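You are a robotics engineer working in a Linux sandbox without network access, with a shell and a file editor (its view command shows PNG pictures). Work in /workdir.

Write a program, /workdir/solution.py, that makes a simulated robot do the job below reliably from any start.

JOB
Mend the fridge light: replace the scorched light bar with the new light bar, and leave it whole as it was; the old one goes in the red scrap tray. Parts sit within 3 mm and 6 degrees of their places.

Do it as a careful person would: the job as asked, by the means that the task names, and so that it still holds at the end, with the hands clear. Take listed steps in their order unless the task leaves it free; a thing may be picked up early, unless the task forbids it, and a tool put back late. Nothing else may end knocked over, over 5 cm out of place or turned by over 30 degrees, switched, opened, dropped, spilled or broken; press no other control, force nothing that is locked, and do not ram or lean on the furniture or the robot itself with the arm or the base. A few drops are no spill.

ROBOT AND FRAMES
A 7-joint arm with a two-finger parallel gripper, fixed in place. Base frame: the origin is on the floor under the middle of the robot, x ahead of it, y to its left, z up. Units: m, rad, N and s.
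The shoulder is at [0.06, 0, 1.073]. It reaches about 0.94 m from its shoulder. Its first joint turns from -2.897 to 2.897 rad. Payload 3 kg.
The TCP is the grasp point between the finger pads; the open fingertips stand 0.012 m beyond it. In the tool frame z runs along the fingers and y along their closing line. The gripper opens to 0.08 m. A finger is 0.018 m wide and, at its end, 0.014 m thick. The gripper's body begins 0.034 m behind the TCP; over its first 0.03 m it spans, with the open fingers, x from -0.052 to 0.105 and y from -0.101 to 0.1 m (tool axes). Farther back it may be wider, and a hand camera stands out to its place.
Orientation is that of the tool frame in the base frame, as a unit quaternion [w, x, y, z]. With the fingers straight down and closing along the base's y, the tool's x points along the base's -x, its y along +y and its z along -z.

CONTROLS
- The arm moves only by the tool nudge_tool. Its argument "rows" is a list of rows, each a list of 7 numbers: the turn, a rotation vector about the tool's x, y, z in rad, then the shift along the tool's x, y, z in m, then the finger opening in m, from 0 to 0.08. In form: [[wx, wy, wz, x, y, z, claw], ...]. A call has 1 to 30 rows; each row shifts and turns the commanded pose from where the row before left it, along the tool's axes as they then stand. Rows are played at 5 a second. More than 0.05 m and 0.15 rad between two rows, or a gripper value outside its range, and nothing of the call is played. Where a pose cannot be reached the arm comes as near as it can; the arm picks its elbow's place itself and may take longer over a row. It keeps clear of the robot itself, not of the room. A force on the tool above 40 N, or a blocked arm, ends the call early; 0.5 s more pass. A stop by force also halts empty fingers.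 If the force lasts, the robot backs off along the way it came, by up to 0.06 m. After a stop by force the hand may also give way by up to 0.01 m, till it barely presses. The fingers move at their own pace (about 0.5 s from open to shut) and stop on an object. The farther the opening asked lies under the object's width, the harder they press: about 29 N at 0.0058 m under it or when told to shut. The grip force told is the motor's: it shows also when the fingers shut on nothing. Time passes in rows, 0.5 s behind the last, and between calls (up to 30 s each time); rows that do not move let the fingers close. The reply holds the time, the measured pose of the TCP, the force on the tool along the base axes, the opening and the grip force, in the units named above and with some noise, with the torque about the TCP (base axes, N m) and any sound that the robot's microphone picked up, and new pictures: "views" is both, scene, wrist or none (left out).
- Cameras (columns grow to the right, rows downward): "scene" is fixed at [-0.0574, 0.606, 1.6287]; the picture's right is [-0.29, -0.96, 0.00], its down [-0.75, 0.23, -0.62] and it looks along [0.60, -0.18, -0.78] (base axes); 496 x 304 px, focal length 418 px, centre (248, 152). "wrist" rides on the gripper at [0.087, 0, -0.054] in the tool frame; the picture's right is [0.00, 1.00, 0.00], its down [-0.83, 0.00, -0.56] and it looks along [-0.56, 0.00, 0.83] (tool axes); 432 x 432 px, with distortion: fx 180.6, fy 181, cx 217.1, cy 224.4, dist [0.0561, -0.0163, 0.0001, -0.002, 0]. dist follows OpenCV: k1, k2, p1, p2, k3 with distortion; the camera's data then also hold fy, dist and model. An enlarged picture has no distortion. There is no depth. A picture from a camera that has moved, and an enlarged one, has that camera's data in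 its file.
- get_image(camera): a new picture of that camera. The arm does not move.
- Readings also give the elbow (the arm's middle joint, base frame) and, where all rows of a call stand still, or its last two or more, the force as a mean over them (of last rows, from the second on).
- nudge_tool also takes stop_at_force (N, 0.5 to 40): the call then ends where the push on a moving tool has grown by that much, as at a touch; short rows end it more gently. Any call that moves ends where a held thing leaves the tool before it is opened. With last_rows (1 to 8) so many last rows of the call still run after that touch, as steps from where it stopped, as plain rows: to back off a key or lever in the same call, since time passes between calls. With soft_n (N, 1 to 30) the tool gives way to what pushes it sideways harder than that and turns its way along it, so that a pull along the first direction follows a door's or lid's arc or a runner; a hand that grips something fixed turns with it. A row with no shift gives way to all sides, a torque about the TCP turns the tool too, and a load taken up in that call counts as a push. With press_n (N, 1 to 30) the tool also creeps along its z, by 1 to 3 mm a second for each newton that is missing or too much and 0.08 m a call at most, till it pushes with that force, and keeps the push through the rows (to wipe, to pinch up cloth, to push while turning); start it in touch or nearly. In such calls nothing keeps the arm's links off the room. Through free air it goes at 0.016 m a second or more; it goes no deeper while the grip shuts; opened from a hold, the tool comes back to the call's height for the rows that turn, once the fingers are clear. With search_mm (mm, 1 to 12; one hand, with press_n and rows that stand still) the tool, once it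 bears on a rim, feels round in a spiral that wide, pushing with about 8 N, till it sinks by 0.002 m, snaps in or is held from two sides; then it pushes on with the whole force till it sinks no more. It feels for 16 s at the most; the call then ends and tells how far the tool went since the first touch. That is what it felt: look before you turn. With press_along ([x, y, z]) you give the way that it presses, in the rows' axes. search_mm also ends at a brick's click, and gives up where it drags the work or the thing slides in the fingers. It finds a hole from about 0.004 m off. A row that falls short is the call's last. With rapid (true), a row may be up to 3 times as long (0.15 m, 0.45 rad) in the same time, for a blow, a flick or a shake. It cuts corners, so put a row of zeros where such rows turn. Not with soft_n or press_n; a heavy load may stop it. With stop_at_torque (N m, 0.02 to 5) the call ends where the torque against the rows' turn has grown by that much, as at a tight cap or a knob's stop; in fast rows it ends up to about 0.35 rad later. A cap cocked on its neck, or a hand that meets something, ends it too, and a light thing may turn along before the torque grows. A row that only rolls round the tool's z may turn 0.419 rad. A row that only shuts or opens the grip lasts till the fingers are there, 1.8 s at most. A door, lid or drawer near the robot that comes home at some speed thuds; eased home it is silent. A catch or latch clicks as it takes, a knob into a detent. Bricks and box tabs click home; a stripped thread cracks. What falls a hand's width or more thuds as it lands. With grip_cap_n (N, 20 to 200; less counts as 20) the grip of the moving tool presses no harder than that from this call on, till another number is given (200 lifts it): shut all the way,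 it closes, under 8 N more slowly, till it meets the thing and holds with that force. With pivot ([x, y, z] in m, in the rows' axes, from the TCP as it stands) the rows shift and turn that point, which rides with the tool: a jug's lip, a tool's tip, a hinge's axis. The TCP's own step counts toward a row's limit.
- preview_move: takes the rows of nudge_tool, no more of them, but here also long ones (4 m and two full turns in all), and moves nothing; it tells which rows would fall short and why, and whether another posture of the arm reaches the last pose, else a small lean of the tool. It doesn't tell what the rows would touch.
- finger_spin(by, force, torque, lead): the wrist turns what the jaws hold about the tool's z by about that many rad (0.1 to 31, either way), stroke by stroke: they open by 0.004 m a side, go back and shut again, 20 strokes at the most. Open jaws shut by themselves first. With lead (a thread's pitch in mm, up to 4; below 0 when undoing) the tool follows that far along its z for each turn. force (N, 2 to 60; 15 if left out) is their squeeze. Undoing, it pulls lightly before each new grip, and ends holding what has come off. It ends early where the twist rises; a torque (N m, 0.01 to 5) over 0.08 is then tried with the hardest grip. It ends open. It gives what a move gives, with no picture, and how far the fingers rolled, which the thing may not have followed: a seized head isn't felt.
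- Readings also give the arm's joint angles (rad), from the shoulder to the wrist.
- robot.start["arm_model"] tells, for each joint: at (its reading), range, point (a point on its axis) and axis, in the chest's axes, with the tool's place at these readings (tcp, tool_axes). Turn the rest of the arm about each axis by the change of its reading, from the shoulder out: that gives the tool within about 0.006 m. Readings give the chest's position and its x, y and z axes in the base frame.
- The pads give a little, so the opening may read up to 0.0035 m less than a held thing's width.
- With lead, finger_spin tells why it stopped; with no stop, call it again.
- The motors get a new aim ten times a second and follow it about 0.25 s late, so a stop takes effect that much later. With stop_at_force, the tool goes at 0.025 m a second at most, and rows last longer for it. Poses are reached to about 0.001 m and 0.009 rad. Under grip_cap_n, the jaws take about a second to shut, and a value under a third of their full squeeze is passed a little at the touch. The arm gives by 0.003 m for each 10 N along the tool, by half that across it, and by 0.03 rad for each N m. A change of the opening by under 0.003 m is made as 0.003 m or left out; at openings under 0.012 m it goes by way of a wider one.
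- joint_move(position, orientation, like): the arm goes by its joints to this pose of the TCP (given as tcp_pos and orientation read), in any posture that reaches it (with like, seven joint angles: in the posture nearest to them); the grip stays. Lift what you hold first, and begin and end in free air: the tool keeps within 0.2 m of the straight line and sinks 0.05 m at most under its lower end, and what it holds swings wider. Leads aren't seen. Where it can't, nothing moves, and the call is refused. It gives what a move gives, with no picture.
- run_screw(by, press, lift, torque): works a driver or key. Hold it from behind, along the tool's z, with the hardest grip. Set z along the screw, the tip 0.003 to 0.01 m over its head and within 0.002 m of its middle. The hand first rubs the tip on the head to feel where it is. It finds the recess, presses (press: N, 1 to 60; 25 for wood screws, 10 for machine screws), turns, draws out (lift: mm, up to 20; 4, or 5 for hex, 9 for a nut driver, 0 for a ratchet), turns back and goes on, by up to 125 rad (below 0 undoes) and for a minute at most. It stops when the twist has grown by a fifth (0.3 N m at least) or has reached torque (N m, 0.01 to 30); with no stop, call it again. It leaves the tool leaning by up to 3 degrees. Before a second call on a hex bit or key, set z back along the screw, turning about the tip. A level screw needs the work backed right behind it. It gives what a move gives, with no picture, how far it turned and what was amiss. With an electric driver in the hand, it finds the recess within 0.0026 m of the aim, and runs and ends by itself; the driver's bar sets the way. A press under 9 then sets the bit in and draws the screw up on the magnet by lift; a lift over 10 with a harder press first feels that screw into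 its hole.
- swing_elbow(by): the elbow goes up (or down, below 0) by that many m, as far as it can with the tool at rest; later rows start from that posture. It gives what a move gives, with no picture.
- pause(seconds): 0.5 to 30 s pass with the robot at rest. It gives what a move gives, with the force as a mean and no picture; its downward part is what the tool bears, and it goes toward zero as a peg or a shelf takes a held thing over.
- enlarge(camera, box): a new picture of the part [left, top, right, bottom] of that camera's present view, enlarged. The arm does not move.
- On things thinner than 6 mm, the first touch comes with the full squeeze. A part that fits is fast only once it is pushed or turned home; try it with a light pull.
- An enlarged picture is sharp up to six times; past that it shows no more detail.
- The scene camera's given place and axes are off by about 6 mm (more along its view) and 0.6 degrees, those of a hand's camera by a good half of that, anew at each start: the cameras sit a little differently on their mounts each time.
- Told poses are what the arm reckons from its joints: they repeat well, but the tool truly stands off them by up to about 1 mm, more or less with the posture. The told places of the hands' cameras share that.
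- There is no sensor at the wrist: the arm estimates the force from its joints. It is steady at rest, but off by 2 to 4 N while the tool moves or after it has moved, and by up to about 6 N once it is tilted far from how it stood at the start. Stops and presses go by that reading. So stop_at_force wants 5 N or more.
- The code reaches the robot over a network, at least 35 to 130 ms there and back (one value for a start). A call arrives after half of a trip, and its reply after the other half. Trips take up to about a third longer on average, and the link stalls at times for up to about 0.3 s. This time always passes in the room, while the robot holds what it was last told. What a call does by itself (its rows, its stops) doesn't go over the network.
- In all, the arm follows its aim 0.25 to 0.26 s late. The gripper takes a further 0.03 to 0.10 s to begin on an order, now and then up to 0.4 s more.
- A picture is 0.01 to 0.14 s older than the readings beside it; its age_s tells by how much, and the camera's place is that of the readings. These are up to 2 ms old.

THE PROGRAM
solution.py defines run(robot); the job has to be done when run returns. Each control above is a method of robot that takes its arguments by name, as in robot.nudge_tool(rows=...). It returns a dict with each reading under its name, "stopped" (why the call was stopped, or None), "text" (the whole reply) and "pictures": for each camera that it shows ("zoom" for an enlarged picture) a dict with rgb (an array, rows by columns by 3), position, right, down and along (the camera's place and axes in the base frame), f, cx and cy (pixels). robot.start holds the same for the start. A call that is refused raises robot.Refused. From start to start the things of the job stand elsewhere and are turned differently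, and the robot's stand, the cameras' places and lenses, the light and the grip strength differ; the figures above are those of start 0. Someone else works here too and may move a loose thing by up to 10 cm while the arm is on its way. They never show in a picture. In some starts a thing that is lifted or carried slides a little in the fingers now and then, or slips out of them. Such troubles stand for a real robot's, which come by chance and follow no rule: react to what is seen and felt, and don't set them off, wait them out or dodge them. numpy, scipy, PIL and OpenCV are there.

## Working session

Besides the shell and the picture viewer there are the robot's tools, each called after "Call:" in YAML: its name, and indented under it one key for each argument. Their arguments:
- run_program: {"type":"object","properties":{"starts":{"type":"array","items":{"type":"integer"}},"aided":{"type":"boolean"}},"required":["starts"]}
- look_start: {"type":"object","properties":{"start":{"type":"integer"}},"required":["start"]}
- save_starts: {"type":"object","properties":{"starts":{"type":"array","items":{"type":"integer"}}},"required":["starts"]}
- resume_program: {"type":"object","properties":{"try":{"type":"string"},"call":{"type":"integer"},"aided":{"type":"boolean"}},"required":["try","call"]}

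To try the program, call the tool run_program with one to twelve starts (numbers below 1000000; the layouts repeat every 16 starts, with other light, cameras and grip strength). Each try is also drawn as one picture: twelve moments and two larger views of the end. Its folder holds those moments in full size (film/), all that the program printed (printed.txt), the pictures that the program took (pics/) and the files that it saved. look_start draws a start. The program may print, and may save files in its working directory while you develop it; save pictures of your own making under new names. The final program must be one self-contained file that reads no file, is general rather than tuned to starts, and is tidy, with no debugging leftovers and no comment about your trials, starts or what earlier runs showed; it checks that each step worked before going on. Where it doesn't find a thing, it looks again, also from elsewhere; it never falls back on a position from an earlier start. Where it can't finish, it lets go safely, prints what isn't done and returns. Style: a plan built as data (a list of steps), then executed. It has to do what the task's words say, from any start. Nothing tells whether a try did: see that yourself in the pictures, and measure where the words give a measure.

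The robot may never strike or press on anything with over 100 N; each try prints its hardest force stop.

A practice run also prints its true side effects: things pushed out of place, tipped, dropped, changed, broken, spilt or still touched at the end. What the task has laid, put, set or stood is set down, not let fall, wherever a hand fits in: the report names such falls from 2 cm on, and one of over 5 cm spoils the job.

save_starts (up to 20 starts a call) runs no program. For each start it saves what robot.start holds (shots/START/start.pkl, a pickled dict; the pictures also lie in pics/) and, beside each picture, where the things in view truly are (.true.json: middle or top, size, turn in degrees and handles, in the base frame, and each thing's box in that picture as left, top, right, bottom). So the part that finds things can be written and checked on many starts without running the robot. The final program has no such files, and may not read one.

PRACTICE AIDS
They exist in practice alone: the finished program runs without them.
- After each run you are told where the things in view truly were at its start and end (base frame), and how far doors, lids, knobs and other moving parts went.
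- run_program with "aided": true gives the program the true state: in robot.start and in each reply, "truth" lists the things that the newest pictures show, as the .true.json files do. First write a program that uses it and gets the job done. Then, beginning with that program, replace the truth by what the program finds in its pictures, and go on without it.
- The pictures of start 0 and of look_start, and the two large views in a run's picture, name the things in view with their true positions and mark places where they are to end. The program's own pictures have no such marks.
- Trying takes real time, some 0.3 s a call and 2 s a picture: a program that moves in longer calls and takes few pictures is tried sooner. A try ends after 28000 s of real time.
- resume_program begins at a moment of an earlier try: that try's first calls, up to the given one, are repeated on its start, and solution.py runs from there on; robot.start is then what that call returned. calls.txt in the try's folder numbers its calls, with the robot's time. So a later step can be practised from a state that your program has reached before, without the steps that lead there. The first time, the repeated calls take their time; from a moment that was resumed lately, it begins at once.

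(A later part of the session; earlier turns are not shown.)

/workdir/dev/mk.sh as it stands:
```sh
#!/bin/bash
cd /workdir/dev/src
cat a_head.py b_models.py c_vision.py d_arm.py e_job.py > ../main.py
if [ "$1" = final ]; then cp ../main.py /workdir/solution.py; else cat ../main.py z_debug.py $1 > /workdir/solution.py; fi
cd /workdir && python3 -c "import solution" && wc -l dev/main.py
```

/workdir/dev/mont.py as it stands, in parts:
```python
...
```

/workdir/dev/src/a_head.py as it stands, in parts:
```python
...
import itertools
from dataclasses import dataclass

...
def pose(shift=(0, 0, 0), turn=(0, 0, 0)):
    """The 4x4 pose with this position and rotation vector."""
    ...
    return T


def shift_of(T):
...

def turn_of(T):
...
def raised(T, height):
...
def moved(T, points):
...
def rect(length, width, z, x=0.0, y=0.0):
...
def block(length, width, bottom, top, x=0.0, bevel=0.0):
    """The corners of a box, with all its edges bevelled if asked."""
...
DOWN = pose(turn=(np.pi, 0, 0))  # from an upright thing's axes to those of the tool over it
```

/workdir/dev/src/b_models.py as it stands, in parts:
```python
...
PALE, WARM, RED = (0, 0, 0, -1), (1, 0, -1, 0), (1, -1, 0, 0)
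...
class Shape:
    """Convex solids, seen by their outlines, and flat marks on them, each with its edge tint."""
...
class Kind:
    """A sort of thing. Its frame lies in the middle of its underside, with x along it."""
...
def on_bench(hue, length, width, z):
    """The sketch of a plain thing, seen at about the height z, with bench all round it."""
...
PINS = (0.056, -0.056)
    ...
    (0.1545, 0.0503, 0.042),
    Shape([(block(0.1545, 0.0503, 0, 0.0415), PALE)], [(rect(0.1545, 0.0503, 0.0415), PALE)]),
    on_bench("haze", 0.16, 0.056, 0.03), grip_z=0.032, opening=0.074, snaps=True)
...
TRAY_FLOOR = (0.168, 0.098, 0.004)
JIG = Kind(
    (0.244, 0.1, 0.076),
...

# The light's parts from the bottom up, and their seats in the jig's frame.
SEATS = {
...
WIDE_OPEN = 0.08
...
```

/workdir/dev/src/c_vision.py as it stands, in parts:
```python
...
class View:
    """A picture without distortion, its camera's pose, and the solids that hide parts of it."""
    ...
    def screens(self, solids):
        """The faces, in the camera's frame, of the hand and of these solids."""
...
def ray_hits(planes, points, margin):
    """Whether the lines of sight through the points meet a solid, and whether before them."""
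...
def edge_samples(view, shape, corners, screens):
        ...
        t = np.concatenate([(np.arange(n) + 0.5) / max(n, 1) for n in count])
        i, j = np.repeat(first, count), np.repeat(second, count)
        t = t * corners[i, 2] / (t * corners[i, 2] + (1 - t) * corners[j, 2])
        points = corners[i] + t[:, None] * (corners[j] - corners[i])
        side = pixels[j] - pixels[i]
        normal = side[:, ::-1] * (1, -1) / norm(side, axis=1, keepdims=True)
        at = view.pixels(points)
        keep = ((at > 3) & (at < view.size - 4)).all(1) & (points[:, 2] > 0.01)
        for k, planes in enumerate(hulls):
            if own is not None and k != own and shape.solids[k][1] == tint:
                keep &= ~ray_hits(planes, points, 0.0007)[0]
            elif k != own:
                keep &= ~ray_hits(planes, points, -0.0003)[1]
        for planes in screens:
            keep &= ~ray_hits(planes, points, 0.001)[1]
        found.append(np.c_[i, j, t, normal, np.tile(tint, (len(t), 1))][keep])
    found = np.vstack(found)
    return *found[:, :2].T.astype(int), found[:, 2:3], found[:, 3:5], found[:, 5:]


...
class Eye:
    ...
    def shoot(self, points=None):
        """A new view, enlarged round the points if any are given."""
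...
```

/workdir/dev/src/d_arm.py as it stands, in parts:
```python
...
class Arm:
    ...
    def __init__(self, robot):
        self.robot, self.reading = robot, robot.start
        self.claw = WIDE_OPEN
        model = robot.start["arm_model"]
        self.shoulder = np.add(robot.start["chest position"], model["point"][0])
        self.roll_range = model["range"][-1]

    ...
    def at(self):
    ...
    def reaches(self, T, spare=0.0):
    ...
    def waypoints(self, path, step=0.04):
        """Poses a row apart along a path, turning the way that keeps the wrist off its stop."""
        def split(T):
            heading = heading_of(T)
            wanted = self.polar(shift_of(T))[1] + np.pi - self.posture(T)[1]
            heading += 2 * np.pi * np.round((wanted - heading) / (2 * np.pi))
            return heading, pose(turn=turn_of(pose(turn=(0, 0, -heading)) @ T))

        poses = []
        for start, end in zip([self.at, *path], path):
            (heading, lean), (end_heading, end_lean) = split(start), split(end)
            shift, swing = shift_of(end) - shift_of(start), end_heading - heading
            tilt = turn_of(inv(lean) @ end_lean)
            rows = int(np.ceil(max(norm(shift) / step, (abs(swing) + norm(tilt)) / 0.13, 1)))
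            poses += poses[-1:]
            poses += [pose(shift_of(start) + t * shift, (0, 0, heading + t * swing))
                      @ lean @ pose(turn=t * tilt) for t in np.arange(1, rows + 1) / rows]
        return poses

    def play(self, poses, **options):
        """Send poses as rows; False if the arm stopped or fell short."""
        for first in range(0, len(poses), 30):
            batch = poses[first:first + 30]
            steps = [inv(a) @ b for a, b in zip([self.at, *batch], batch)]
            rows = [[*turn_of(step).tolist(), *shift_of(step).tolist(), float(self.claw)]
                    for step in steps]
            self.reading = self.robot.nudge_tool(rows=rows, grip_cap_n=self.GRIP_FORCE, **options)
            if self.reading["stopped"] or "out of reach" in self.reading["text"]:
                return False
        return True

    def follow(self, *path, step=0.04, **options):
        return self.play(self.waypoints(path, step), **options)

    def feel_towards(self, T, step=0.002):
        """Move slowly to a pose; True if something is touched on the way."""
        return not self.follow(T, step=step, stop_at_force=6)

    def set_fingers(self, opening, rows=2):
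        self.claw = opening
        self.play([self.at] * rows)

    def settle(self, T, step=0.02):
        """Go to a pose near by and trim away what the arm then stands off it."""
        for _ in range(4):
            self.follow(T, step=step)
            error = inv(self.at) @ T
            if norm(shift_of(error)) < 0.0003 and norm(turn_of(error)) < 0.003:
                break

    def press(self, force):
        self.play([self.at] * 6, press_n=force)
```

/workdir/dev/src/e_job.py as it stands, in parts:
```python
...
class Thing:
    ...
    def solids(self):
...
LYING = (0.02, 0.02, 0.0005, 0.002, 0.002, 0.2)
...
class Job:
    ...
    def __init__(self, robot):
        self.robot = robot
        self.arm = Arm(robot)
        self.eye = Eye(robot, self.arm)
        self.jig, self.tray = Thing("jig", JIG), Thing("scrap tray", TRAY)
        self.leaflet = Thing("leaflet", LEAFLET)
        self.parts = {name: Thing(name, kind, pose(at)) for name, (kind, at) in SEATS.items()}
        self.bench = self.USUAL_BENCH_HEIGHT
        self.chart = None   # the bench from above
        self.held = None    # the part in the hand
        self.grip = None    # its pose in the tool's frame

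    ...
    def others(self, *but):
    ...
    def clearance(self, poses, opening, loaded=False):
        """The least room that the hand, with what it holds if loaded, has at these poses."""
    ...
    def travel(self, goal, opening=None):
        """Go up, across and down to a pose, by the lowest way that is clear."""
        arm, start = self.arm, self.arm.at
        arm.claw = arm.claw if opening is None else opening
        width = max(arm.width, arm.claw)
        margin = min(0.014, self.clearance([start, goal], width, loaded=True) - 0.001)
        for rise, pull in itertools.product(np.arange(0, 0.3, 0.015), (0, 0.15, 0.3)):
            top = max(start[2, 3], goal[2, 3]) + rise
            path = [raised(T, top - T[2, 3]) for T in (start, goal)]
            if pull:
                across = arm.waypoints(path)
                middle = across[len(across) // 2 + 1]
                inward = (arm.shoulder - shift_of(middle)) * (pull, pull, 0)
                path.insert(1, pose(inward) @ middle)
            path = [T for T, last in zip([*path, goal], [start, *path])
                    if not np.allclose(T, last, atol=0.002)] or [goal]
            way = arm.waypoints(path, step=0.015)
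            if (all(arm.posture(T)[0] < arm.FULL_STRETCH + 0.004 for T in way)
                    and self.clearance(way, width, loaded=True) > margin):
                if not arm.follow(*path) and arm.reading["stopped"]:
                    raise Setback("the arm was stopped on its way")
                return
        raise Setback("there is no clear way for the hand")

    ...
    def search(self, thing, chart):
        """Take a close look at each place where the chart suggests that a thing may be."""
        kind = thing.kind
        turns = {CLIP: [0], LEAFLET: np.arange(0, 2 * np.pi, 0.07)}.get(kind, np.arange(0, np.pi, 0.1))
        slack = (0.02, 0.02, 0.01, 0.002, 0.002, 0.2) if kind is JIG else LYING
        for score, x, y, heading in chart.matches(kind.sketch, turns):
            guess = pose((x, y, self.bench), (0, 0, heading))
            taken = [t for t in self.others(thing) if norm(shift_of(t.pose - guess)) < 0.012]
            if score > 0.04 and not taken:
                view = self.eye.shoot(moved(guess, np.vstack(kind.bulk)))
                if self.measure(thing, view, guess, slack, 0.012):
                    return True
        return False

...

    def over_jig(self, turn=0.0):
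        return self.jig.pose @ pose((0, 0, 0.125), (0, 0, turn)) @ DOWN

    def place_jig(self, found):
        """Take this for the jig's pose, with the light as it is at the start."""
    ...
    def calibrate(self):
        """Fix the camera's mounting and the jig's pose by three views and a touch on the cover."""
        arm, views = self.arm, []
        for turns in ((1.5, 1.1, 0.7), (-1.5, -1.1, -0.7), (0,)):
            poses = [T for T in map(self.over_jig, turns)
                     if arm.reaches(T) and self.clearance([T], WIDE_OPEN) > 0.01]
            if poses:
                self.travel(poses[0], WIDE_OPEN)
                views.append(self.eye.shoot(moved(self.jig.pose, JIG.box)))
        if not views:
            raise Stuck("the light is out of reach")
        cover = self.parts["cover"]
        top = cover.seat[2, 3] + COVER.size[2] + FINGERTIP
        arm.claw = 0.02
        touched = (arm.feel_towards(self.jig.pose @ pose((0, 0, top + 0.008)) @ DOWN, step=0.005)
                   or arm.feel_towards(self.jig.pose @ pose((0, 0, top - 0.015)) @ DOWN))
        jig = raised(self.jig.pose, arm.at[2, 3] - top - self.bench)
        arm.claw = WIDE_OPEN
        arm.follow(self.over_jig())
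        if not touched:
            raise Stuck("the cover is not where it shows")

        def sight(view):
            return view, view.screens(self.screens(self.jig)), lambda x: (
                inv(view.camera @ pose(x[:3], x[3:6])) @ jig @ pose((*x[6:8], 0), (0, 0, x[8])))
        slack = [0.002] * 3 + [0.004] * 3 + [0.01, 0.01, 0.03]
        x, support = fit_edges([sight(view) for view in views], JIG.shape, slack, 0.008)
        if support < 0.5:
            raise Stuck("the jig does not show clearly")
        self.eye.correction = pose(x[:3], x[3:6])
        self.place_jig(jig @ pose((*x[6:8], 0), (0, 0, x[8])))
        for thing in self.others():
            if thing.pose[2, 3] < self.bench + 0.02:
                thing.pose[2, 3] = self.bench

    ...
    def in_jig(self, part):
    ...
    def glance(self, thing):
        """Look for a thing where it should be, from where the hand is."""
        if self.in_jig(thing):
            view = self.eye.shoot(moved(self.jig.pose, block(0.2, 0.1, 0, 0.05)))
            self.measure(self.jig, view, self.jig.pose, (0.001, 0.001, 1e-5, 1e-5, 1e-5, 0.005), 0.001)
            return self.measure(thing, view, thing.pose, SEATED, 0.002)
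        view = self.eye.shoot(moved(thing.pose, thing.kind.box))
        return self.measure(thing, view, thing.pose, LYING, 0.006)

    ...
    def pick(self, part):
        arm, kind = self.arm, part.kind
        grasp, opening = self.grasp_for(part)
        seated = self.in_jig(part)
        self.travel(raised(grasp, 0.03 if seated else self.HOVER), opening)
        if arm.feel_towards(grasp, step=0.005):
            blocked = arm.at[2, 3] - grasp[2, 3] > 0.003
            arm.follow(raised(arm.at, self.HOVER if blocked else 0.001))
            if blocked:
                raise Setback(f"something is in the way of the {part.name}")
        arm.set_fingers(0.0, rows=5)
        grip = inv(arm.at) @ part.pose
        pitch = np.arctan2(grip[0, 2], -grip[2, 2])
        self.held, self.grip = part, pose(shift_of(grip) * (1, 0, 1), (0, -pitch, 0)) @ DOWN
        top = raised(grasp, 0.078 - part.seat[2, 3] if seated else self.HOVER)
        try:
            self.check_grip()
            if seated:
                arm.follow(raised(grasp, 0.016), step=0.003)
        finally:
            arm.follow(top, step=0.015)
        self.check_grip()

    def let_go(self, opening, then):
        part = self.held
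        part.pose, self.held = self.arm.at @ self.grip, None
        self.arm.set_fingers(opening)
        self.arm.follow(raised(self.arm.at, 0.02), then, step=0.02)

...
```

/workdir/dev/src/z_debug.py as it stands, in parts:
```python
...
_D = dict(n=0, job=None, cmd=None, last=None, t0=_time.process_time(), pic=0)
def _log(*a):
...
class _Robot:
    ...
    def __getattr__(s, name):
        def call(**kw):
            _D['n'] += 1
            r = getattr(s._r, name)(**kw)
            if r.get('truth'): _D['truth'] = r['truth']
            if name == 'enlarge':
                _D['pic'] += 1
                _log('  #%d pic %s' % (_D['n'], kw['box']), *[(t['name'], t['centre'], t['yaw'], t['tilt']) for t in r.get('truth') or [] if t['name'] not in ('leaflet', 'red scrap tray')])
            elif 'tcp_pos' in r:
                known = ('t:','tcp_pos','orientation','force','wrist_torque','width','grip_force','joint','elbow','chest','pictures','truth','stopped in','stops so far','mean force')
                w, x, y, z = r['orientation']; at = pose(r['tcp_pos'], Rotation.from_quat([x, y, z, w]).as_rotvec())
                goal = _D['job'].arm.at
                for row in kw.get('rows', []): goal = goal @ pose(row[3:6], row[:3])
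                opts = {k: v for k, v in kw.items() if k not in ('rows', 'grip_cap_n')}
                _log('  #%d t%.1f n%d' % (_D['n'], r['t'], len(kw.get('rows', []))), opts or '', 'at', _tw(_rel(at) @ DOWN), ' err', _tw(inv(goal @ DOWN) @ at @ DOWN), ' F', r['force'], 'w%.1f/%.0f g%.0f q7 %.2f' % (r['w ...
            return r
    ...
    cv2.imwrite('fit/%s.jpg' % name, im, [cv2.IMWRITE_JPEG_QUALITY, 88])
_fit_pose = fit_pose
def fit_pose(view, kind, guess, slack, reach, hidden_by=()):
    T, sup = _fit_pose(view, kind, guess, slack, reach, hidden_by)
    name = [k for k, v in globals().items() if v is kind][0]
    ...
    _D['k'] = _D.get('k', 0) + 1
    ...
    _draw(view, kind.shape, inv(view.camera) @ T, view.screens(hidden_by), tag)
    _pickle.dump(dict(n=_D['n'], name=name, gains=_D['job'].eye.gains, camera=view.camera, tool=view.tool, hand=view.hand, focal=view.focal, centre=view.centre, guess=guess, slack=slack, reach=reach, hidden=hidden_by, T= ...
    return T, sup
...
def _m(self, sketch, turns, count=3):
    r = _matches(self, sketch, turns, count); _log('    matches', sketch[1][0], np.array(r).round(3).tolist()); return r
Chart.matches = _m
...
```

```bash
cd /workdir; cut -c1-110 runs/009_start5/log.txt | sed -E 's/err .* F/F/'; ls runs/007_start5/pics/*.png | wc -l; ls -la runs/007_start5 | head -20; cat runs/007_start5/printed.txt | tail -3 | cut -c1-200
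```

```text
creep
  #1 t31.0 n1  at -1.0 -5.4 126.8 | -2 6 -11  F [0.6, -1.7, -0.9] w80.0/80 g0 q7 -
  #2 t31.8 n1  at -1.0 -5.4 126.7 | -2 6 -11  F [0.6, -1.6, -0.8] w80.0/80 g0 q7 -1
  #3 t32.5 n1  at -1.0 -5.4 126.7 | -2 6 -11  F [0.7, -1.6, -0.9] w80.0/80 g0 q7 -
  #4 t35.1 n0 {'seconds': 2} at -1.0 -5.4 126.7 | -2 6 -11  F [0.6, -1.7, -1.0] w8
  #5 t37.6 n0 {'seconds': 2} at -1.0 -5.4 126.7 | -2 6 -11  F [0.6, -1.6, -0.9] w8
x steps
  #6 t38.4 n1  at -1.0 -5.4 126.7 | -2 6 -11  F [0.6, -1.6, -0.9] w80.0/80 g0 q7 -
  #7 t39.2 n1  at -0.4 -4.6 126.6 | -2 6 -11  F [0.5, -2.2, -0.6] w80.0/80 g0 q7 -1
  #8 t40.0 n1  at -0.4 -4.7 126.6 | -2 6 -11  F [0.4, -2.2, -0.6] w80.0/80 g0 q7 
  #9 t40.7 n1  at -0.4 -4.7 126.6 | -2 6 -11  F [0.5, -2.2, -0.5] w80.0/80 g0 q7 -
  #10 t41.5 n1  at 0.3 -5.8 127.0 | -2 6 -11  F [0.6, -1.4, -0.5] w80.0/80 g0 q7 -1
  #11 t42.3 n1  at 0.3 -5.8 126.8 | -2 6 -11  F [0.7, -1.3, -0.5] w80.0/80 g0 q7 -1
  #12 t43.0 n1  at -0.4 -4.9 126.4 | -2 6 -11  F [1.1, -2.0, -0.8] w80.0/80 g0 q7 
  #13 t43.8 n1  at -0.5 -4.9 126.6 | -2 6 -11  F [1.1, -2.0, -0.7] w80.0/80 g0 q7 -1
  #14 t44.6 n1  at -0.5 -4.9 126.6 | -2 6 -11  F [1.0, -1.9, -0.7] w80.0/80 g0 q7 -
  #15 t45.3 n1  at -1.2 -5.4 126.7 | -2 6 -11  F [1.2, -2.2, -0.4] w80.0/80 g0 q7 
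y steps
  #16 t46.1 n1  at -1.2 -5.4 126.8 | -2 6 -11  F [1.2, -2.2, -0.4] w80.0/80 g0 q7 -
  #17 t46.9 n1  at -1.1 -5.4 126.8 | -2 6 -11  F [1.3, -2.1, -0.4] w80.0/80 g0 q7 -1
  #18 t47.6 n1  at -0.6 -6.3 126.7 | -2 6 -11  F [0.5, -1.6, -0.5] w80.0/80 g0 q7 
  #19 t48.4 n1  at -0.6 -6.4 126.6 | -2 6 -11  F [0.6, -1.4, -0.6] w80.0/80 g0 q7 -
  #20 t49.2 n1  at -0.6 -6.4 126.5 | -2 6 -11  F [0.6, -1.4, -0.5] w80.0/80 g0 q7 
  #21 t49.9 n1  at -0.6 -6.4 126.6 | -2 6 -11  F [0.5, -1.4, -0.5] w80.0/80 g0 q7 
  #22 t50.7 n1  at -1.4 -5.5 126.3 | -2 6 -11  F [0.3, -1.3, -0.2] w80.0/80 g0 q7 
  #23 t51.5 n1  at -1.4 -5.5 126.5 | -2 6 -11  F [0.2, -1.2, -0.4] w80.0/80 g0 q7 
yaw steps
  #24 t52.2 n1  at -1.4 -5.5 126.5 | -2 6 -11  F [0.1, -1.2, -0.3] w80.0/80 g0 q7 -
  #25 t53.0 n1  at -1.4 -5.5 126.5 | -2 6 -11  F [0.2, -1.2, -0.3] w80.0/80 g0 q7 -
  #26 t53.8 n1  at -1.4 -5.5 126.5 | -2 6 -11  F [0.2, -1.2, -0.3] w80.0/80 g0 q7 -
  #27 t54.5 n1  at -1.4 -5.5 126.5 | -2 6 -18  F [0.1, -1.2, -0.2] w80.0/80 g0 q7 -
  #28 t55.3 n1  at -1.4 -5.5 126.4 | -2 6 -18  F [0.1, -1.1, -0.2] w80.0/80 g0 q7 -
  #29 t56.1 n1  at -1.5 -5.6 126.4 | -2 6 -11  F [0.5, -1.2, -0.5] w80.0/80 g0 q
  #30 t56.8 n1  at -1.4 -5.5 126.5 | -2 6 -11  F [0.5, -1.2, -0.5] w80.0/80 g0 q7 -1
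  #31 t57.6 n1  at -1.4 -5.5 126.4 | -2 6 -11  F [0.5, -1.2, -0.5] w80.0/80 g0 q7 -
z
  #32 t59.0 n4  at -1.0 -5.2 118.5 | -2 6 -11  F [-0.4, -0.6, -0.1] w80.0/80 g0 q7 -
  #33 t60.4 n4  at -1.1 -5.0 110.6 | -2 6 -11  F [0.3, -0.9, 0.1] w80.0/80 g0 q7 -1
  #34 t61.7 n4  at -1.0 -5.5 118.6 | -2 6 -11  F [0.0, -1.2, -1.3] w80.0/80 g0 q7 
  #35 t63.1 n4  at -1.3 -5.3 126.3 | -2 6 -11  F [-1.1, -1.4, -1.0] w80.0/80 g0 q7
  #36 t64.5 n4  at -0.6 -5.0 118.2 | -2 6 -11  F [-0.7, -1.1, -0.1] w80.0/80 g0 q7 
  #37 t65.8 n4  at -0.8 -5.1 126.5 | -2 6 -11  F [-0.4, -2.3, -0.6] w80.0/80 g0 q7
z + wait
  #38 t69.2 n14  at -0.6 -4.9 118.1 | -2 6 -11  F [-0.6, -1.0, -0.1] w80.0/80 g0 q7
  #39 t72.6 n14  at -0.7 -4.9 126.6 | -2 6 -11  F [0.2, -1.4, -1.7] w80.0/80 g0 q7
  #40 t75.9 n14  at -0.6 -4.9 118.7 | -2 6 -11  F [0.3, -0.8, -0.6] w80.0/80 g0 q7 -
  #41 t79.3 n14  at -0.6 -4.9 126.6 | -2 6 -11  F [2.1, -0.7, -1.5] w80.0/80 g0 q
37
total 1572
drwxr-xr-x  5 agent agent    4096 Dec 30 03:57 .
drwxr-xr-x 17 agent agent    4096 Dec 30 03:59 ..
-rw-r--r--  1 agent agent     951 Jan  1  1970 calls.txt
drwxr-xr-x  2 agent agent    4096 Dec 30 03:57 film
-rw-r--r--  1 agent agent 1503017 Jan  1  1970 film.png
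drwxr-xr-x  2 agent agent    4096 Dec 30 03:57 fit
-rw-r--r--  1 agent agent   19769 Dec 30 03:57 log.txt
drwxr-xr-x  2 agent agent    4096 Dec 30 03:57 pics
-rw-r--r--  1 agent agent     389 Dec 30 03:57 printed.txt
-rw-r--r--  1 agent agent   53745 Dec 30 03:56 solution.py
Stopped: could not find the cover.
Not done: take the cover off; take the diffuser out; pull the first clip; pull the second clip; lift the reflector off; lay the scorched bar in the scrap tray; set the new bar on the pins; put the ref
calls 51 pics 35 ['could not find the cover']
```

```bash
cd /workdir; cat > /tmp/q.py <<'E'
import pickle,glob,numpy as np
from scipy.spatial.transform import Rotation as Rot
np.set_printoptions(precision=4,suppress=True,linewidth=200)
P=[];R=[]
for f in glob.glob('runs/00[56]_start*/*.pkl'):
    d=pickle.load(open(f,'rb'))
    if 'grip' in f: continue
    if not any(np.allclose(d['p'],p,atol=2e-4) for p in P): P.append(d['p']); R.append(d['R'])
P=np.array(P); R=Rot.from_matrix(np.array(R)); print(len(P))
def per(x,lo,hi):
    s=np.linspace(lo,hi,40000); z=np.exp(2j*np.pi*x[None]/s[:,None]).mean(1); k=abs(z).argmax(); return '%.5f %.2f ph %.2f'%(s[k],abs(z[k]),np.angle(z[k])/2/np.pi)
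for k in range(3): print('p',k,per(P[:,k],0.0006,0.002))
D=Rot.from_rotvec([0,np.pi,0])
for name,X in dict(eul=R.as_euler('xyz'),eul2=(R*D).as_euler('xyz'),eul3=(R*D).as_euler('XYZ'),rv=(R*D).as_rotvec(),rv0=R.as_rotvec(),q=R.as_quat(),m=R.as_matrix().reshape(-1,9)).items():
    print(name,[per(X[:,k],0.003,0.013) for k in range(X.shape[1])])
print(np.c_[P,(R*D).as_euler('xyz')][:14])
E
python3 /tmp/q.py;  python3 dev/mont.py pics/m1.png 3 1.3 runs/007_start5/pics/0{15,18,20}_zoom.png
```

```text
55
p 0 0.00060 0.40 ph -0.10
p 1 0.00145 0.39 ph -0.06
p 2 0.00199 0.47 ph -0.25
eul ['0.01297 0.74 ph -0.01', '0.01300 0.55 ph 0.10', '0.00646 0.47 ph 0.41']
eul2 ['0.01300 0.47 ph 0.05', '0.01300 0.55 ph -0.10', '0.00646 0.47 ph -0.42']
eul3 ['0.01263 0.35 ph 0.08', '0.01234 0.44 ph 0.03', '0.00534 0.44 ph 0.15']
rv ['0.01261 0.49 ph 0.12', '0.01230 0.37 ph -0.02', '0.01091 0.43 ph 0.09']
rv0 ['0.00348 0.48 ph -0.34', '0.01156 0.42 ph -0.15', '0.00309 0.91 ph -0.01']
q ['0.01199 0.74 ph 0.07', '0.01198 0.70 ph 0.08', '0.01165 0.67 ph -0.01', '0.01157 0.68 ph -0.00']
m ['0.01287 0.54 ph -0.01', '0.01170 0.61 ph -0.40', '0.01224 0.43 ph -0.04', '0.00863 0.63 ph 0.06', '0.01220 0.57 ph -0.04', '0.01213 0.37 ph 0.08', '0.01274 0.55 ph -0.11', '0.01300 0.48 ph 0.05', '0.01212 0.99 ph -0.50']
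[[ 0.4687  0.4661  1.1001  0.0013  0.3481  0.8521]
 [ 0.4008  0.5175  1.1001 -0.0031  0.3491  0.9922]
 [ 0.3081  0.5682  1.0997  0.0032  0.3464  1.1591]
 [ 0.503   0.4338  1.1002 -0.0002  0.3517  0.7727]
 [ 0.5192  0.4067  0.8798  0.0026 -0.0011  2.3575]
 [ 0.0957  0.6031  0.82    0.0008 -0.0018  2.362 ]
 [ 0.2719  0.6258  0.879   0.     -0.     -2.8787]
 [ 0.2715  0.6266  0.8793  0.0017  0.353   2.3564]
 [ 0.1587  0.5122  0.8696 -0.0008  0.0018  2.3602]
 [ 0.2713  0.6256  0.8597  0.0018 -0.0008  0.7859]
 [ 0.2719  0.6251  0.8608  0.004  -0.006   0.7822]
 [ 0.272   0.6267  0.8601 -0.0018  0.0008  0.7814]
 [ 0.2722  0.6258  0.9694  0.     -0.      2.3557]
 [ 0.2724  0.6262  0.8795  0.0016 -0.3533  0.786 ]]
(562, 1686, 3)
```

View /workdir/pics/m1.png

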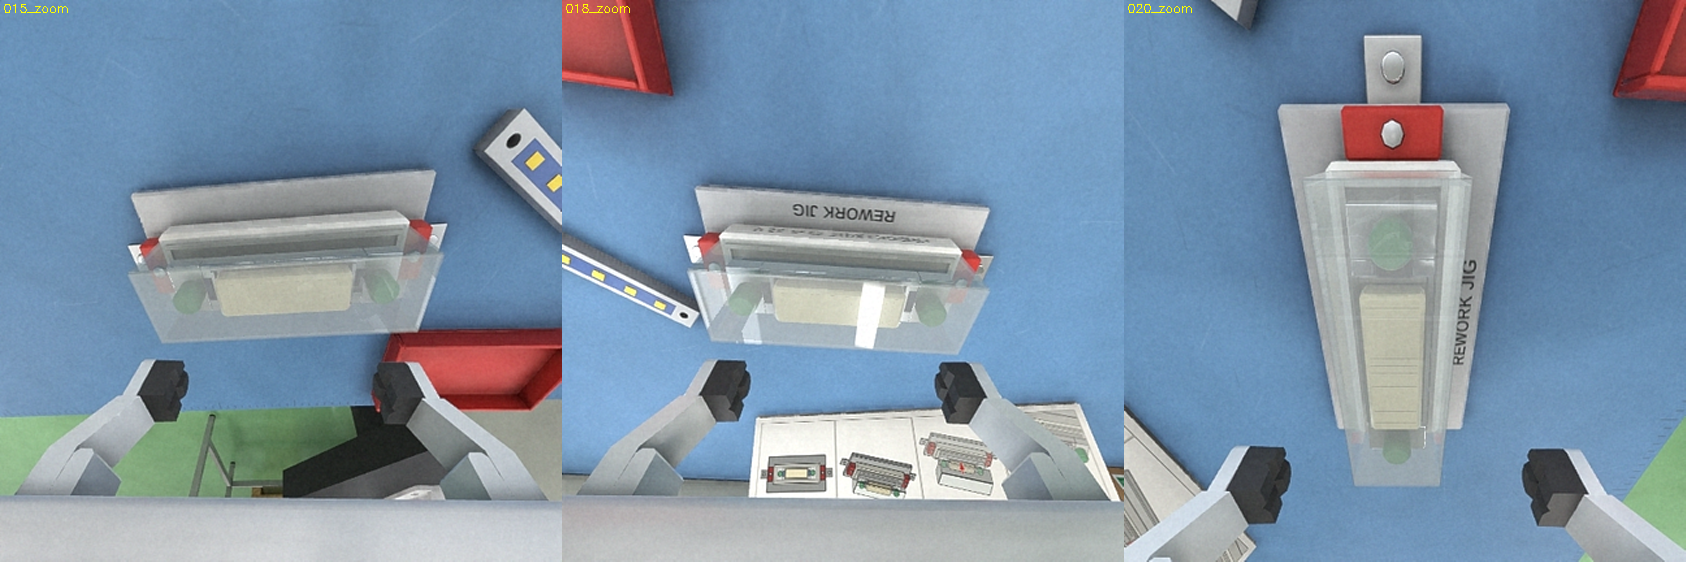

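```bash
cd /workdir; cat > dev/ed.py <<'E'
def sub(f, *pairs):
    p='/workdir/dev/src/'+f; s=open(p).read()
    for a,b in zip(pairs[::2],pairs[1::2]):
        assert s.count(a)==1, (f, s.count(a), a[:80])
        s=s.replace(a,b)
    open(p,'w').write(s)
def between(f, a, b, new):
    p='/workdir/dev/src/'+f; s=open(p).read()
    assert s.count(a)==1, (f, s.count(a), a)
    i=s.index(a); j=s.index(b,i+1) if b else len(s)
    open(p,'w').write(s[:i]+new+s[j:])
E
PYTHONPATH=dev python3 - <<'E'
from ed import *
between('c_vision.py',"        for k, planes in enumerate(hulls):\n","        found.append(np.c_[i, j","""        nearby = [(planes, -0.0003) for k, planes in enumerate(hulls) if k != own]
        for planes, margin in nearby + [(planes, 0.001) for planes in screens]:
            if tint is PALE and own is not None:  # a pale outline shows only against the bench
                keep &= ~ray_hits(planes, points, 0.0007)[0]
            else:
                keep &= ~ray_hits(planes, points, margin)[1]
""")
between('b_models.py',"JIG = Kind(","# The light's parts","""JIG_SOLIDS = [(block(0.2, 0.1, 0, 0.0125, bevel=0.002), PALE), (block(0.244, 0.024, 0, 0.004), PALE),
              (block(0.164, 0.06, 0.012, 0.034), None),
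              *[(block(0.018, 0.04, 0.0125, 0.028, x, 0.0015), RED) for x in (-0.089, 0.089)]]
JIG = Kind(
    (0.244, 0.1, 0.076), Shape(JIG_SOLIDS), on_bench("white", 0.2, 0.1, 0.02),
    bulk=[block(0.2, 0.1, 0, 0.0125), block(0.244, 0.024, 0, 0.007),
          block(0.196, 0.04, 0, 0.028), block(0.164, 0.06, 0, 0.036),
          *[block(0.005, 0.005, 0, 0.064, x) for x in PINS]])
COVERED_JIG = replace(JIG, shape=Shape([*JIG_SOLIDS, (block(0.1545, 0.0503, 0.034, 0.0757), PALE)]))
# The leaflet's frame lies in its front edge, from which it leans back over its foot.
LEAFLET_RUNGS = [rect(0.42, 0.002, z, y=0.001 + 0.553 * z) for z in (0, 0.08, 0.265)]
LEAFLET = Kind(
    (0.42, 0.193, 0.265),
    Shape([(np.vstack(LEAFLET_RUNGS[:2]), PALE), (np.vstack(LEAFLET_RUNGS[1:]), None)]),
    [("white", rect(0.42, 0.03, 0, y=0.015)), ("bench", rect(0.42, 0.02, 0, y=-0.012)),
     *[("bench", rect(0.03, 0.02, 0, x, 0.01)) for x in (-0.228, 0.228)]],
    bulk=[np.vstack([*LEAFLET_RUNGS, rect(0.42, 0.002, 0, y=0.193)])])

""")
sub('b_models.py',"Shape([(block(0.1545, 0.0503, 0, 0.0415), PALE)], [(rect(0.1545, 0.0503, 0.0415), PALE)]),","Shape([(block(0.1545, 0.0503, 0.0405, 0.0415), PALE)]),")
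sub('a_head.py',"import dataclass","import dataclass, replace")
sub('d_arm.py',"        self.claw = WIDE_OPEN\n","        self.aim, self.claw = self.at, WIDE_OPEN\n","zip([self.at, *path], path)","zip([self.aim, *path], path)")
between('d_arm.py',"    def play(","    def follow",'''    def play(self, poses, **options):
        """Send poses as rows and keep track of the commanded pose; False if the arm stopped."""
        for first in range(0, len(poses), 30):
            batch = [self.aim, *poses[first:first + 30]]
            steps = [inv(a) @ b for a, b in zip(batch, batch[1:])]
            rows = [[*turn_of(step).tolist(), *shift_of(step).tolist(), float(self.claw)]
                    for step in steps]
            self.reading = self.robot.nudge_tool(rows=rows, grip_cap_n=self.GRIP_FORCE, **options)
            if self.reading["stopped"]:
                nearest = min(batch, key=lambda T: norm(shift_of(T - self.at)))
                self.aim = raised(nearest, self.at[2, 3] - nearest[2, 3])
                return False
            self.aim = batch[-1]
            if "out of reach" in self.reading["text"]:
                self.aim = self.at
        return True

''')
between('d_arm.py',"    def set_fingers",None,'''    def set_fingers(self, opening, rows=2):
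        self.claw = opening
        self.play([self.aim] * rows)

    def settle(self, T):
        """Go to a pose near by through free air, and correct the commanded pose if it has drifted."""
        for _ in range(3):
            self.follow(T, step=0.02)
            error = inv(T) @ self.at
            if norm(shift_of(error)) < 0.001 and norm(turn_of(error)) < 0.008:
                break
            self.aim = T @ pose(0.6 * shift_of(error), 0.6 * turn_of(error))

    def press(self, force):
        self.play([self.aim] * 6, press_n=force)
        self.aim = raised(self.aim, self.at[2, 3] - self.aim[2, 3])

''')
sub('e_job.py','Thing("jig", JIG)','Thing("jig", COVERED_JIG)','if kind is JIG else LYING','if thing is self.jig else LYING',
"arm, start = self.arm, self.arm.at","arm, start = self.arm, self.arm.aim",
"if not arm.follow(*path) and arm.reading[\"stopped\"]:","if not arm.follow(*path):",
"arm.follow(raised(arm.at, self.HOVER if","arm.follow(raised(arm.aim, self.HOVER if",
"self.arm.follow(raised(self.arm.at, 0.02), then","self.arm.follow(raised(self.arm.aim, 0.02), then",
"""            view = self.eye.shoot(moved(self.jig.pose, block(0.2, 0.1, 0, 0.05)))
""","""            plate = moved(self.jig.pose, JIG.bulk[0])
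            view = self.eye.shoot(np.vstack([plate, *thing.solids()]))
""",
"""    def over_jig(self, turn=0.0):
        return self.jig.pose @ pose((0, 0, 0.125), (0, 0, turn)) @ DOWN
""","""    def over_jig(self, turn=0.0, back=0.0):
        return self.jig.pose @ pose((0, 0, 0.125), (0, 0, turn)) @ pose((-back, 0, 0)) @ DOWN
""",
"""        arm, views = self.arm, []
        for turns in ((1.5, 1.1, 0.7), (-1.5, -1.1, -0.7), (0,)):
            poses = [T for T in map(self.over_jig, turns)
                     if arm.reaches(T) and self.clearance([T], WIDE_OPEN) > 0.01]
""","""        arm, outline = self.arm, moved(self.jig.pose, COVERED_JIG.shape.corners)
        views = [self.eye.shoot(outline)]
        for turns in ((-1.5, -1.1, -0.7), (1.5, 1.1, 0.7), (0,)):
            poses = [self.over_jig(turn, back * bool(turn)) for back in (0.04, 0) for turn in turns]
            poses = [T for T in poses if arm.reaches(T) and self.clearance([T], WIDE_OPEN) > 0.01]
""",
"""                views.append(self.eye.shoot(moved(self.jig.pose, JIG.box)))
        if not views:
""","""                views.append(self.eye.shoot(outline))
        if not poses:
""",
"view.screens(self.screens(self.jig)), lambda","view.screens(around), lambda",
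"""        def sight(view):
""","""        around = [solid for thing in self.others(self.jig) if not self.in_jig(thing)
                  for solid in thing.solids()]

        def sight(view):
""",
"for view in views], JIG.shape,","for view in views], COVERED_JIG.shape,",
"""        self.place_jig(jig @ pose((*x[6:8], 0), (0, 0, x[8])))
""","""        self.jig.kind = JIG
        self.place_jig(jig @ pose((*x[6:8], 0), (0, 0, x[8])))
""")
sub('z_debug.py',"goal = _D['job'].arm.at","goal = _D['job'].arm.aim",
"    _pickle.dump(dict(n=","    _pickle.dump(dict(jpg=cv2.imencode('.png', view.raw)[1], n=",
"_fit_pose = fit_pose","""_vi = View.__init__
def _v(self, picture, *a): _vi(self, picture, *a); self.raw = picture['rgb']
View.__init__ = _v
_fit_pose = fit_pose""",
"_log('    matches', sketch[1][0]","_log('    matches', sketch[0][0]","(r['stopped'] or '')[:90]","(r['stopped'] or '')[:60].replace('the force on the tool changed by as much as', 'touch')","'stops so far',","'stops so far','joints allow',")
E
dev/mk.sh
```

```text
1044 dev/main.py
```

Call:
run_program:
  starts: [5]
  aided: true

```text
start 5: the program ran to its end; ended at 363 s after 276 calls; force stops 0; side effects: none; picture: runs/010_start5/film.png
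truly, at the start (base frame, m): new light bar middle [0.424, 0.517, 0.746], turned -80.0 degrees; reflector middle [0.272, 0.626, 0.792], turned -45.0 degrees; diffuser middle [0.272, 0.626, 0.802], turned -45.0 degrees; push clip middle [0.233, 0.665, 0.804], turned -45.0 degrees; push clip middle [0.312, 0.586, 0.804], turned -45.0 degrees; light cover middle [0.272, 0.626, 0.795], turned -45.0 degrees; scorched light bar middle [0.272, 0.626, 0.78], turned -45.0 degrees; red scrap tray top [0.296, 0.381, 0.744], turned -48.0 degrees; scrap tray middle [0.296, 0.381, 0.752], turned -48.0 degrees
truly, at the end (base frame, m): new light bar middle [0.272, 0.626, 0.78], turned -45.0 degrees; reflector middle [0.272, 0.626, 0.792], turned -45.0 degrees; diffuser middle [0.272, 0.626, 0.802], turned -45.0 degrees; push clip middle [0.233, 0.665, 0.804], turned -45.0 degrees; push clip middle [0.312, 0.586, 0.804], turned -46.0 degrees; light cover middle [0.272, 0.626, 0.795], turned -45.0 degrees; scorched light bar middle [0.297, 0.384, 0.75], turned -48.0 degrees; red scrap tray top [0.296, 0.381, 0.744], turned -48.0 degrees; scrap tray middle [0.296, 0.381, 0.752], turned -48.0 degrees
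calls 276 pics 65
```

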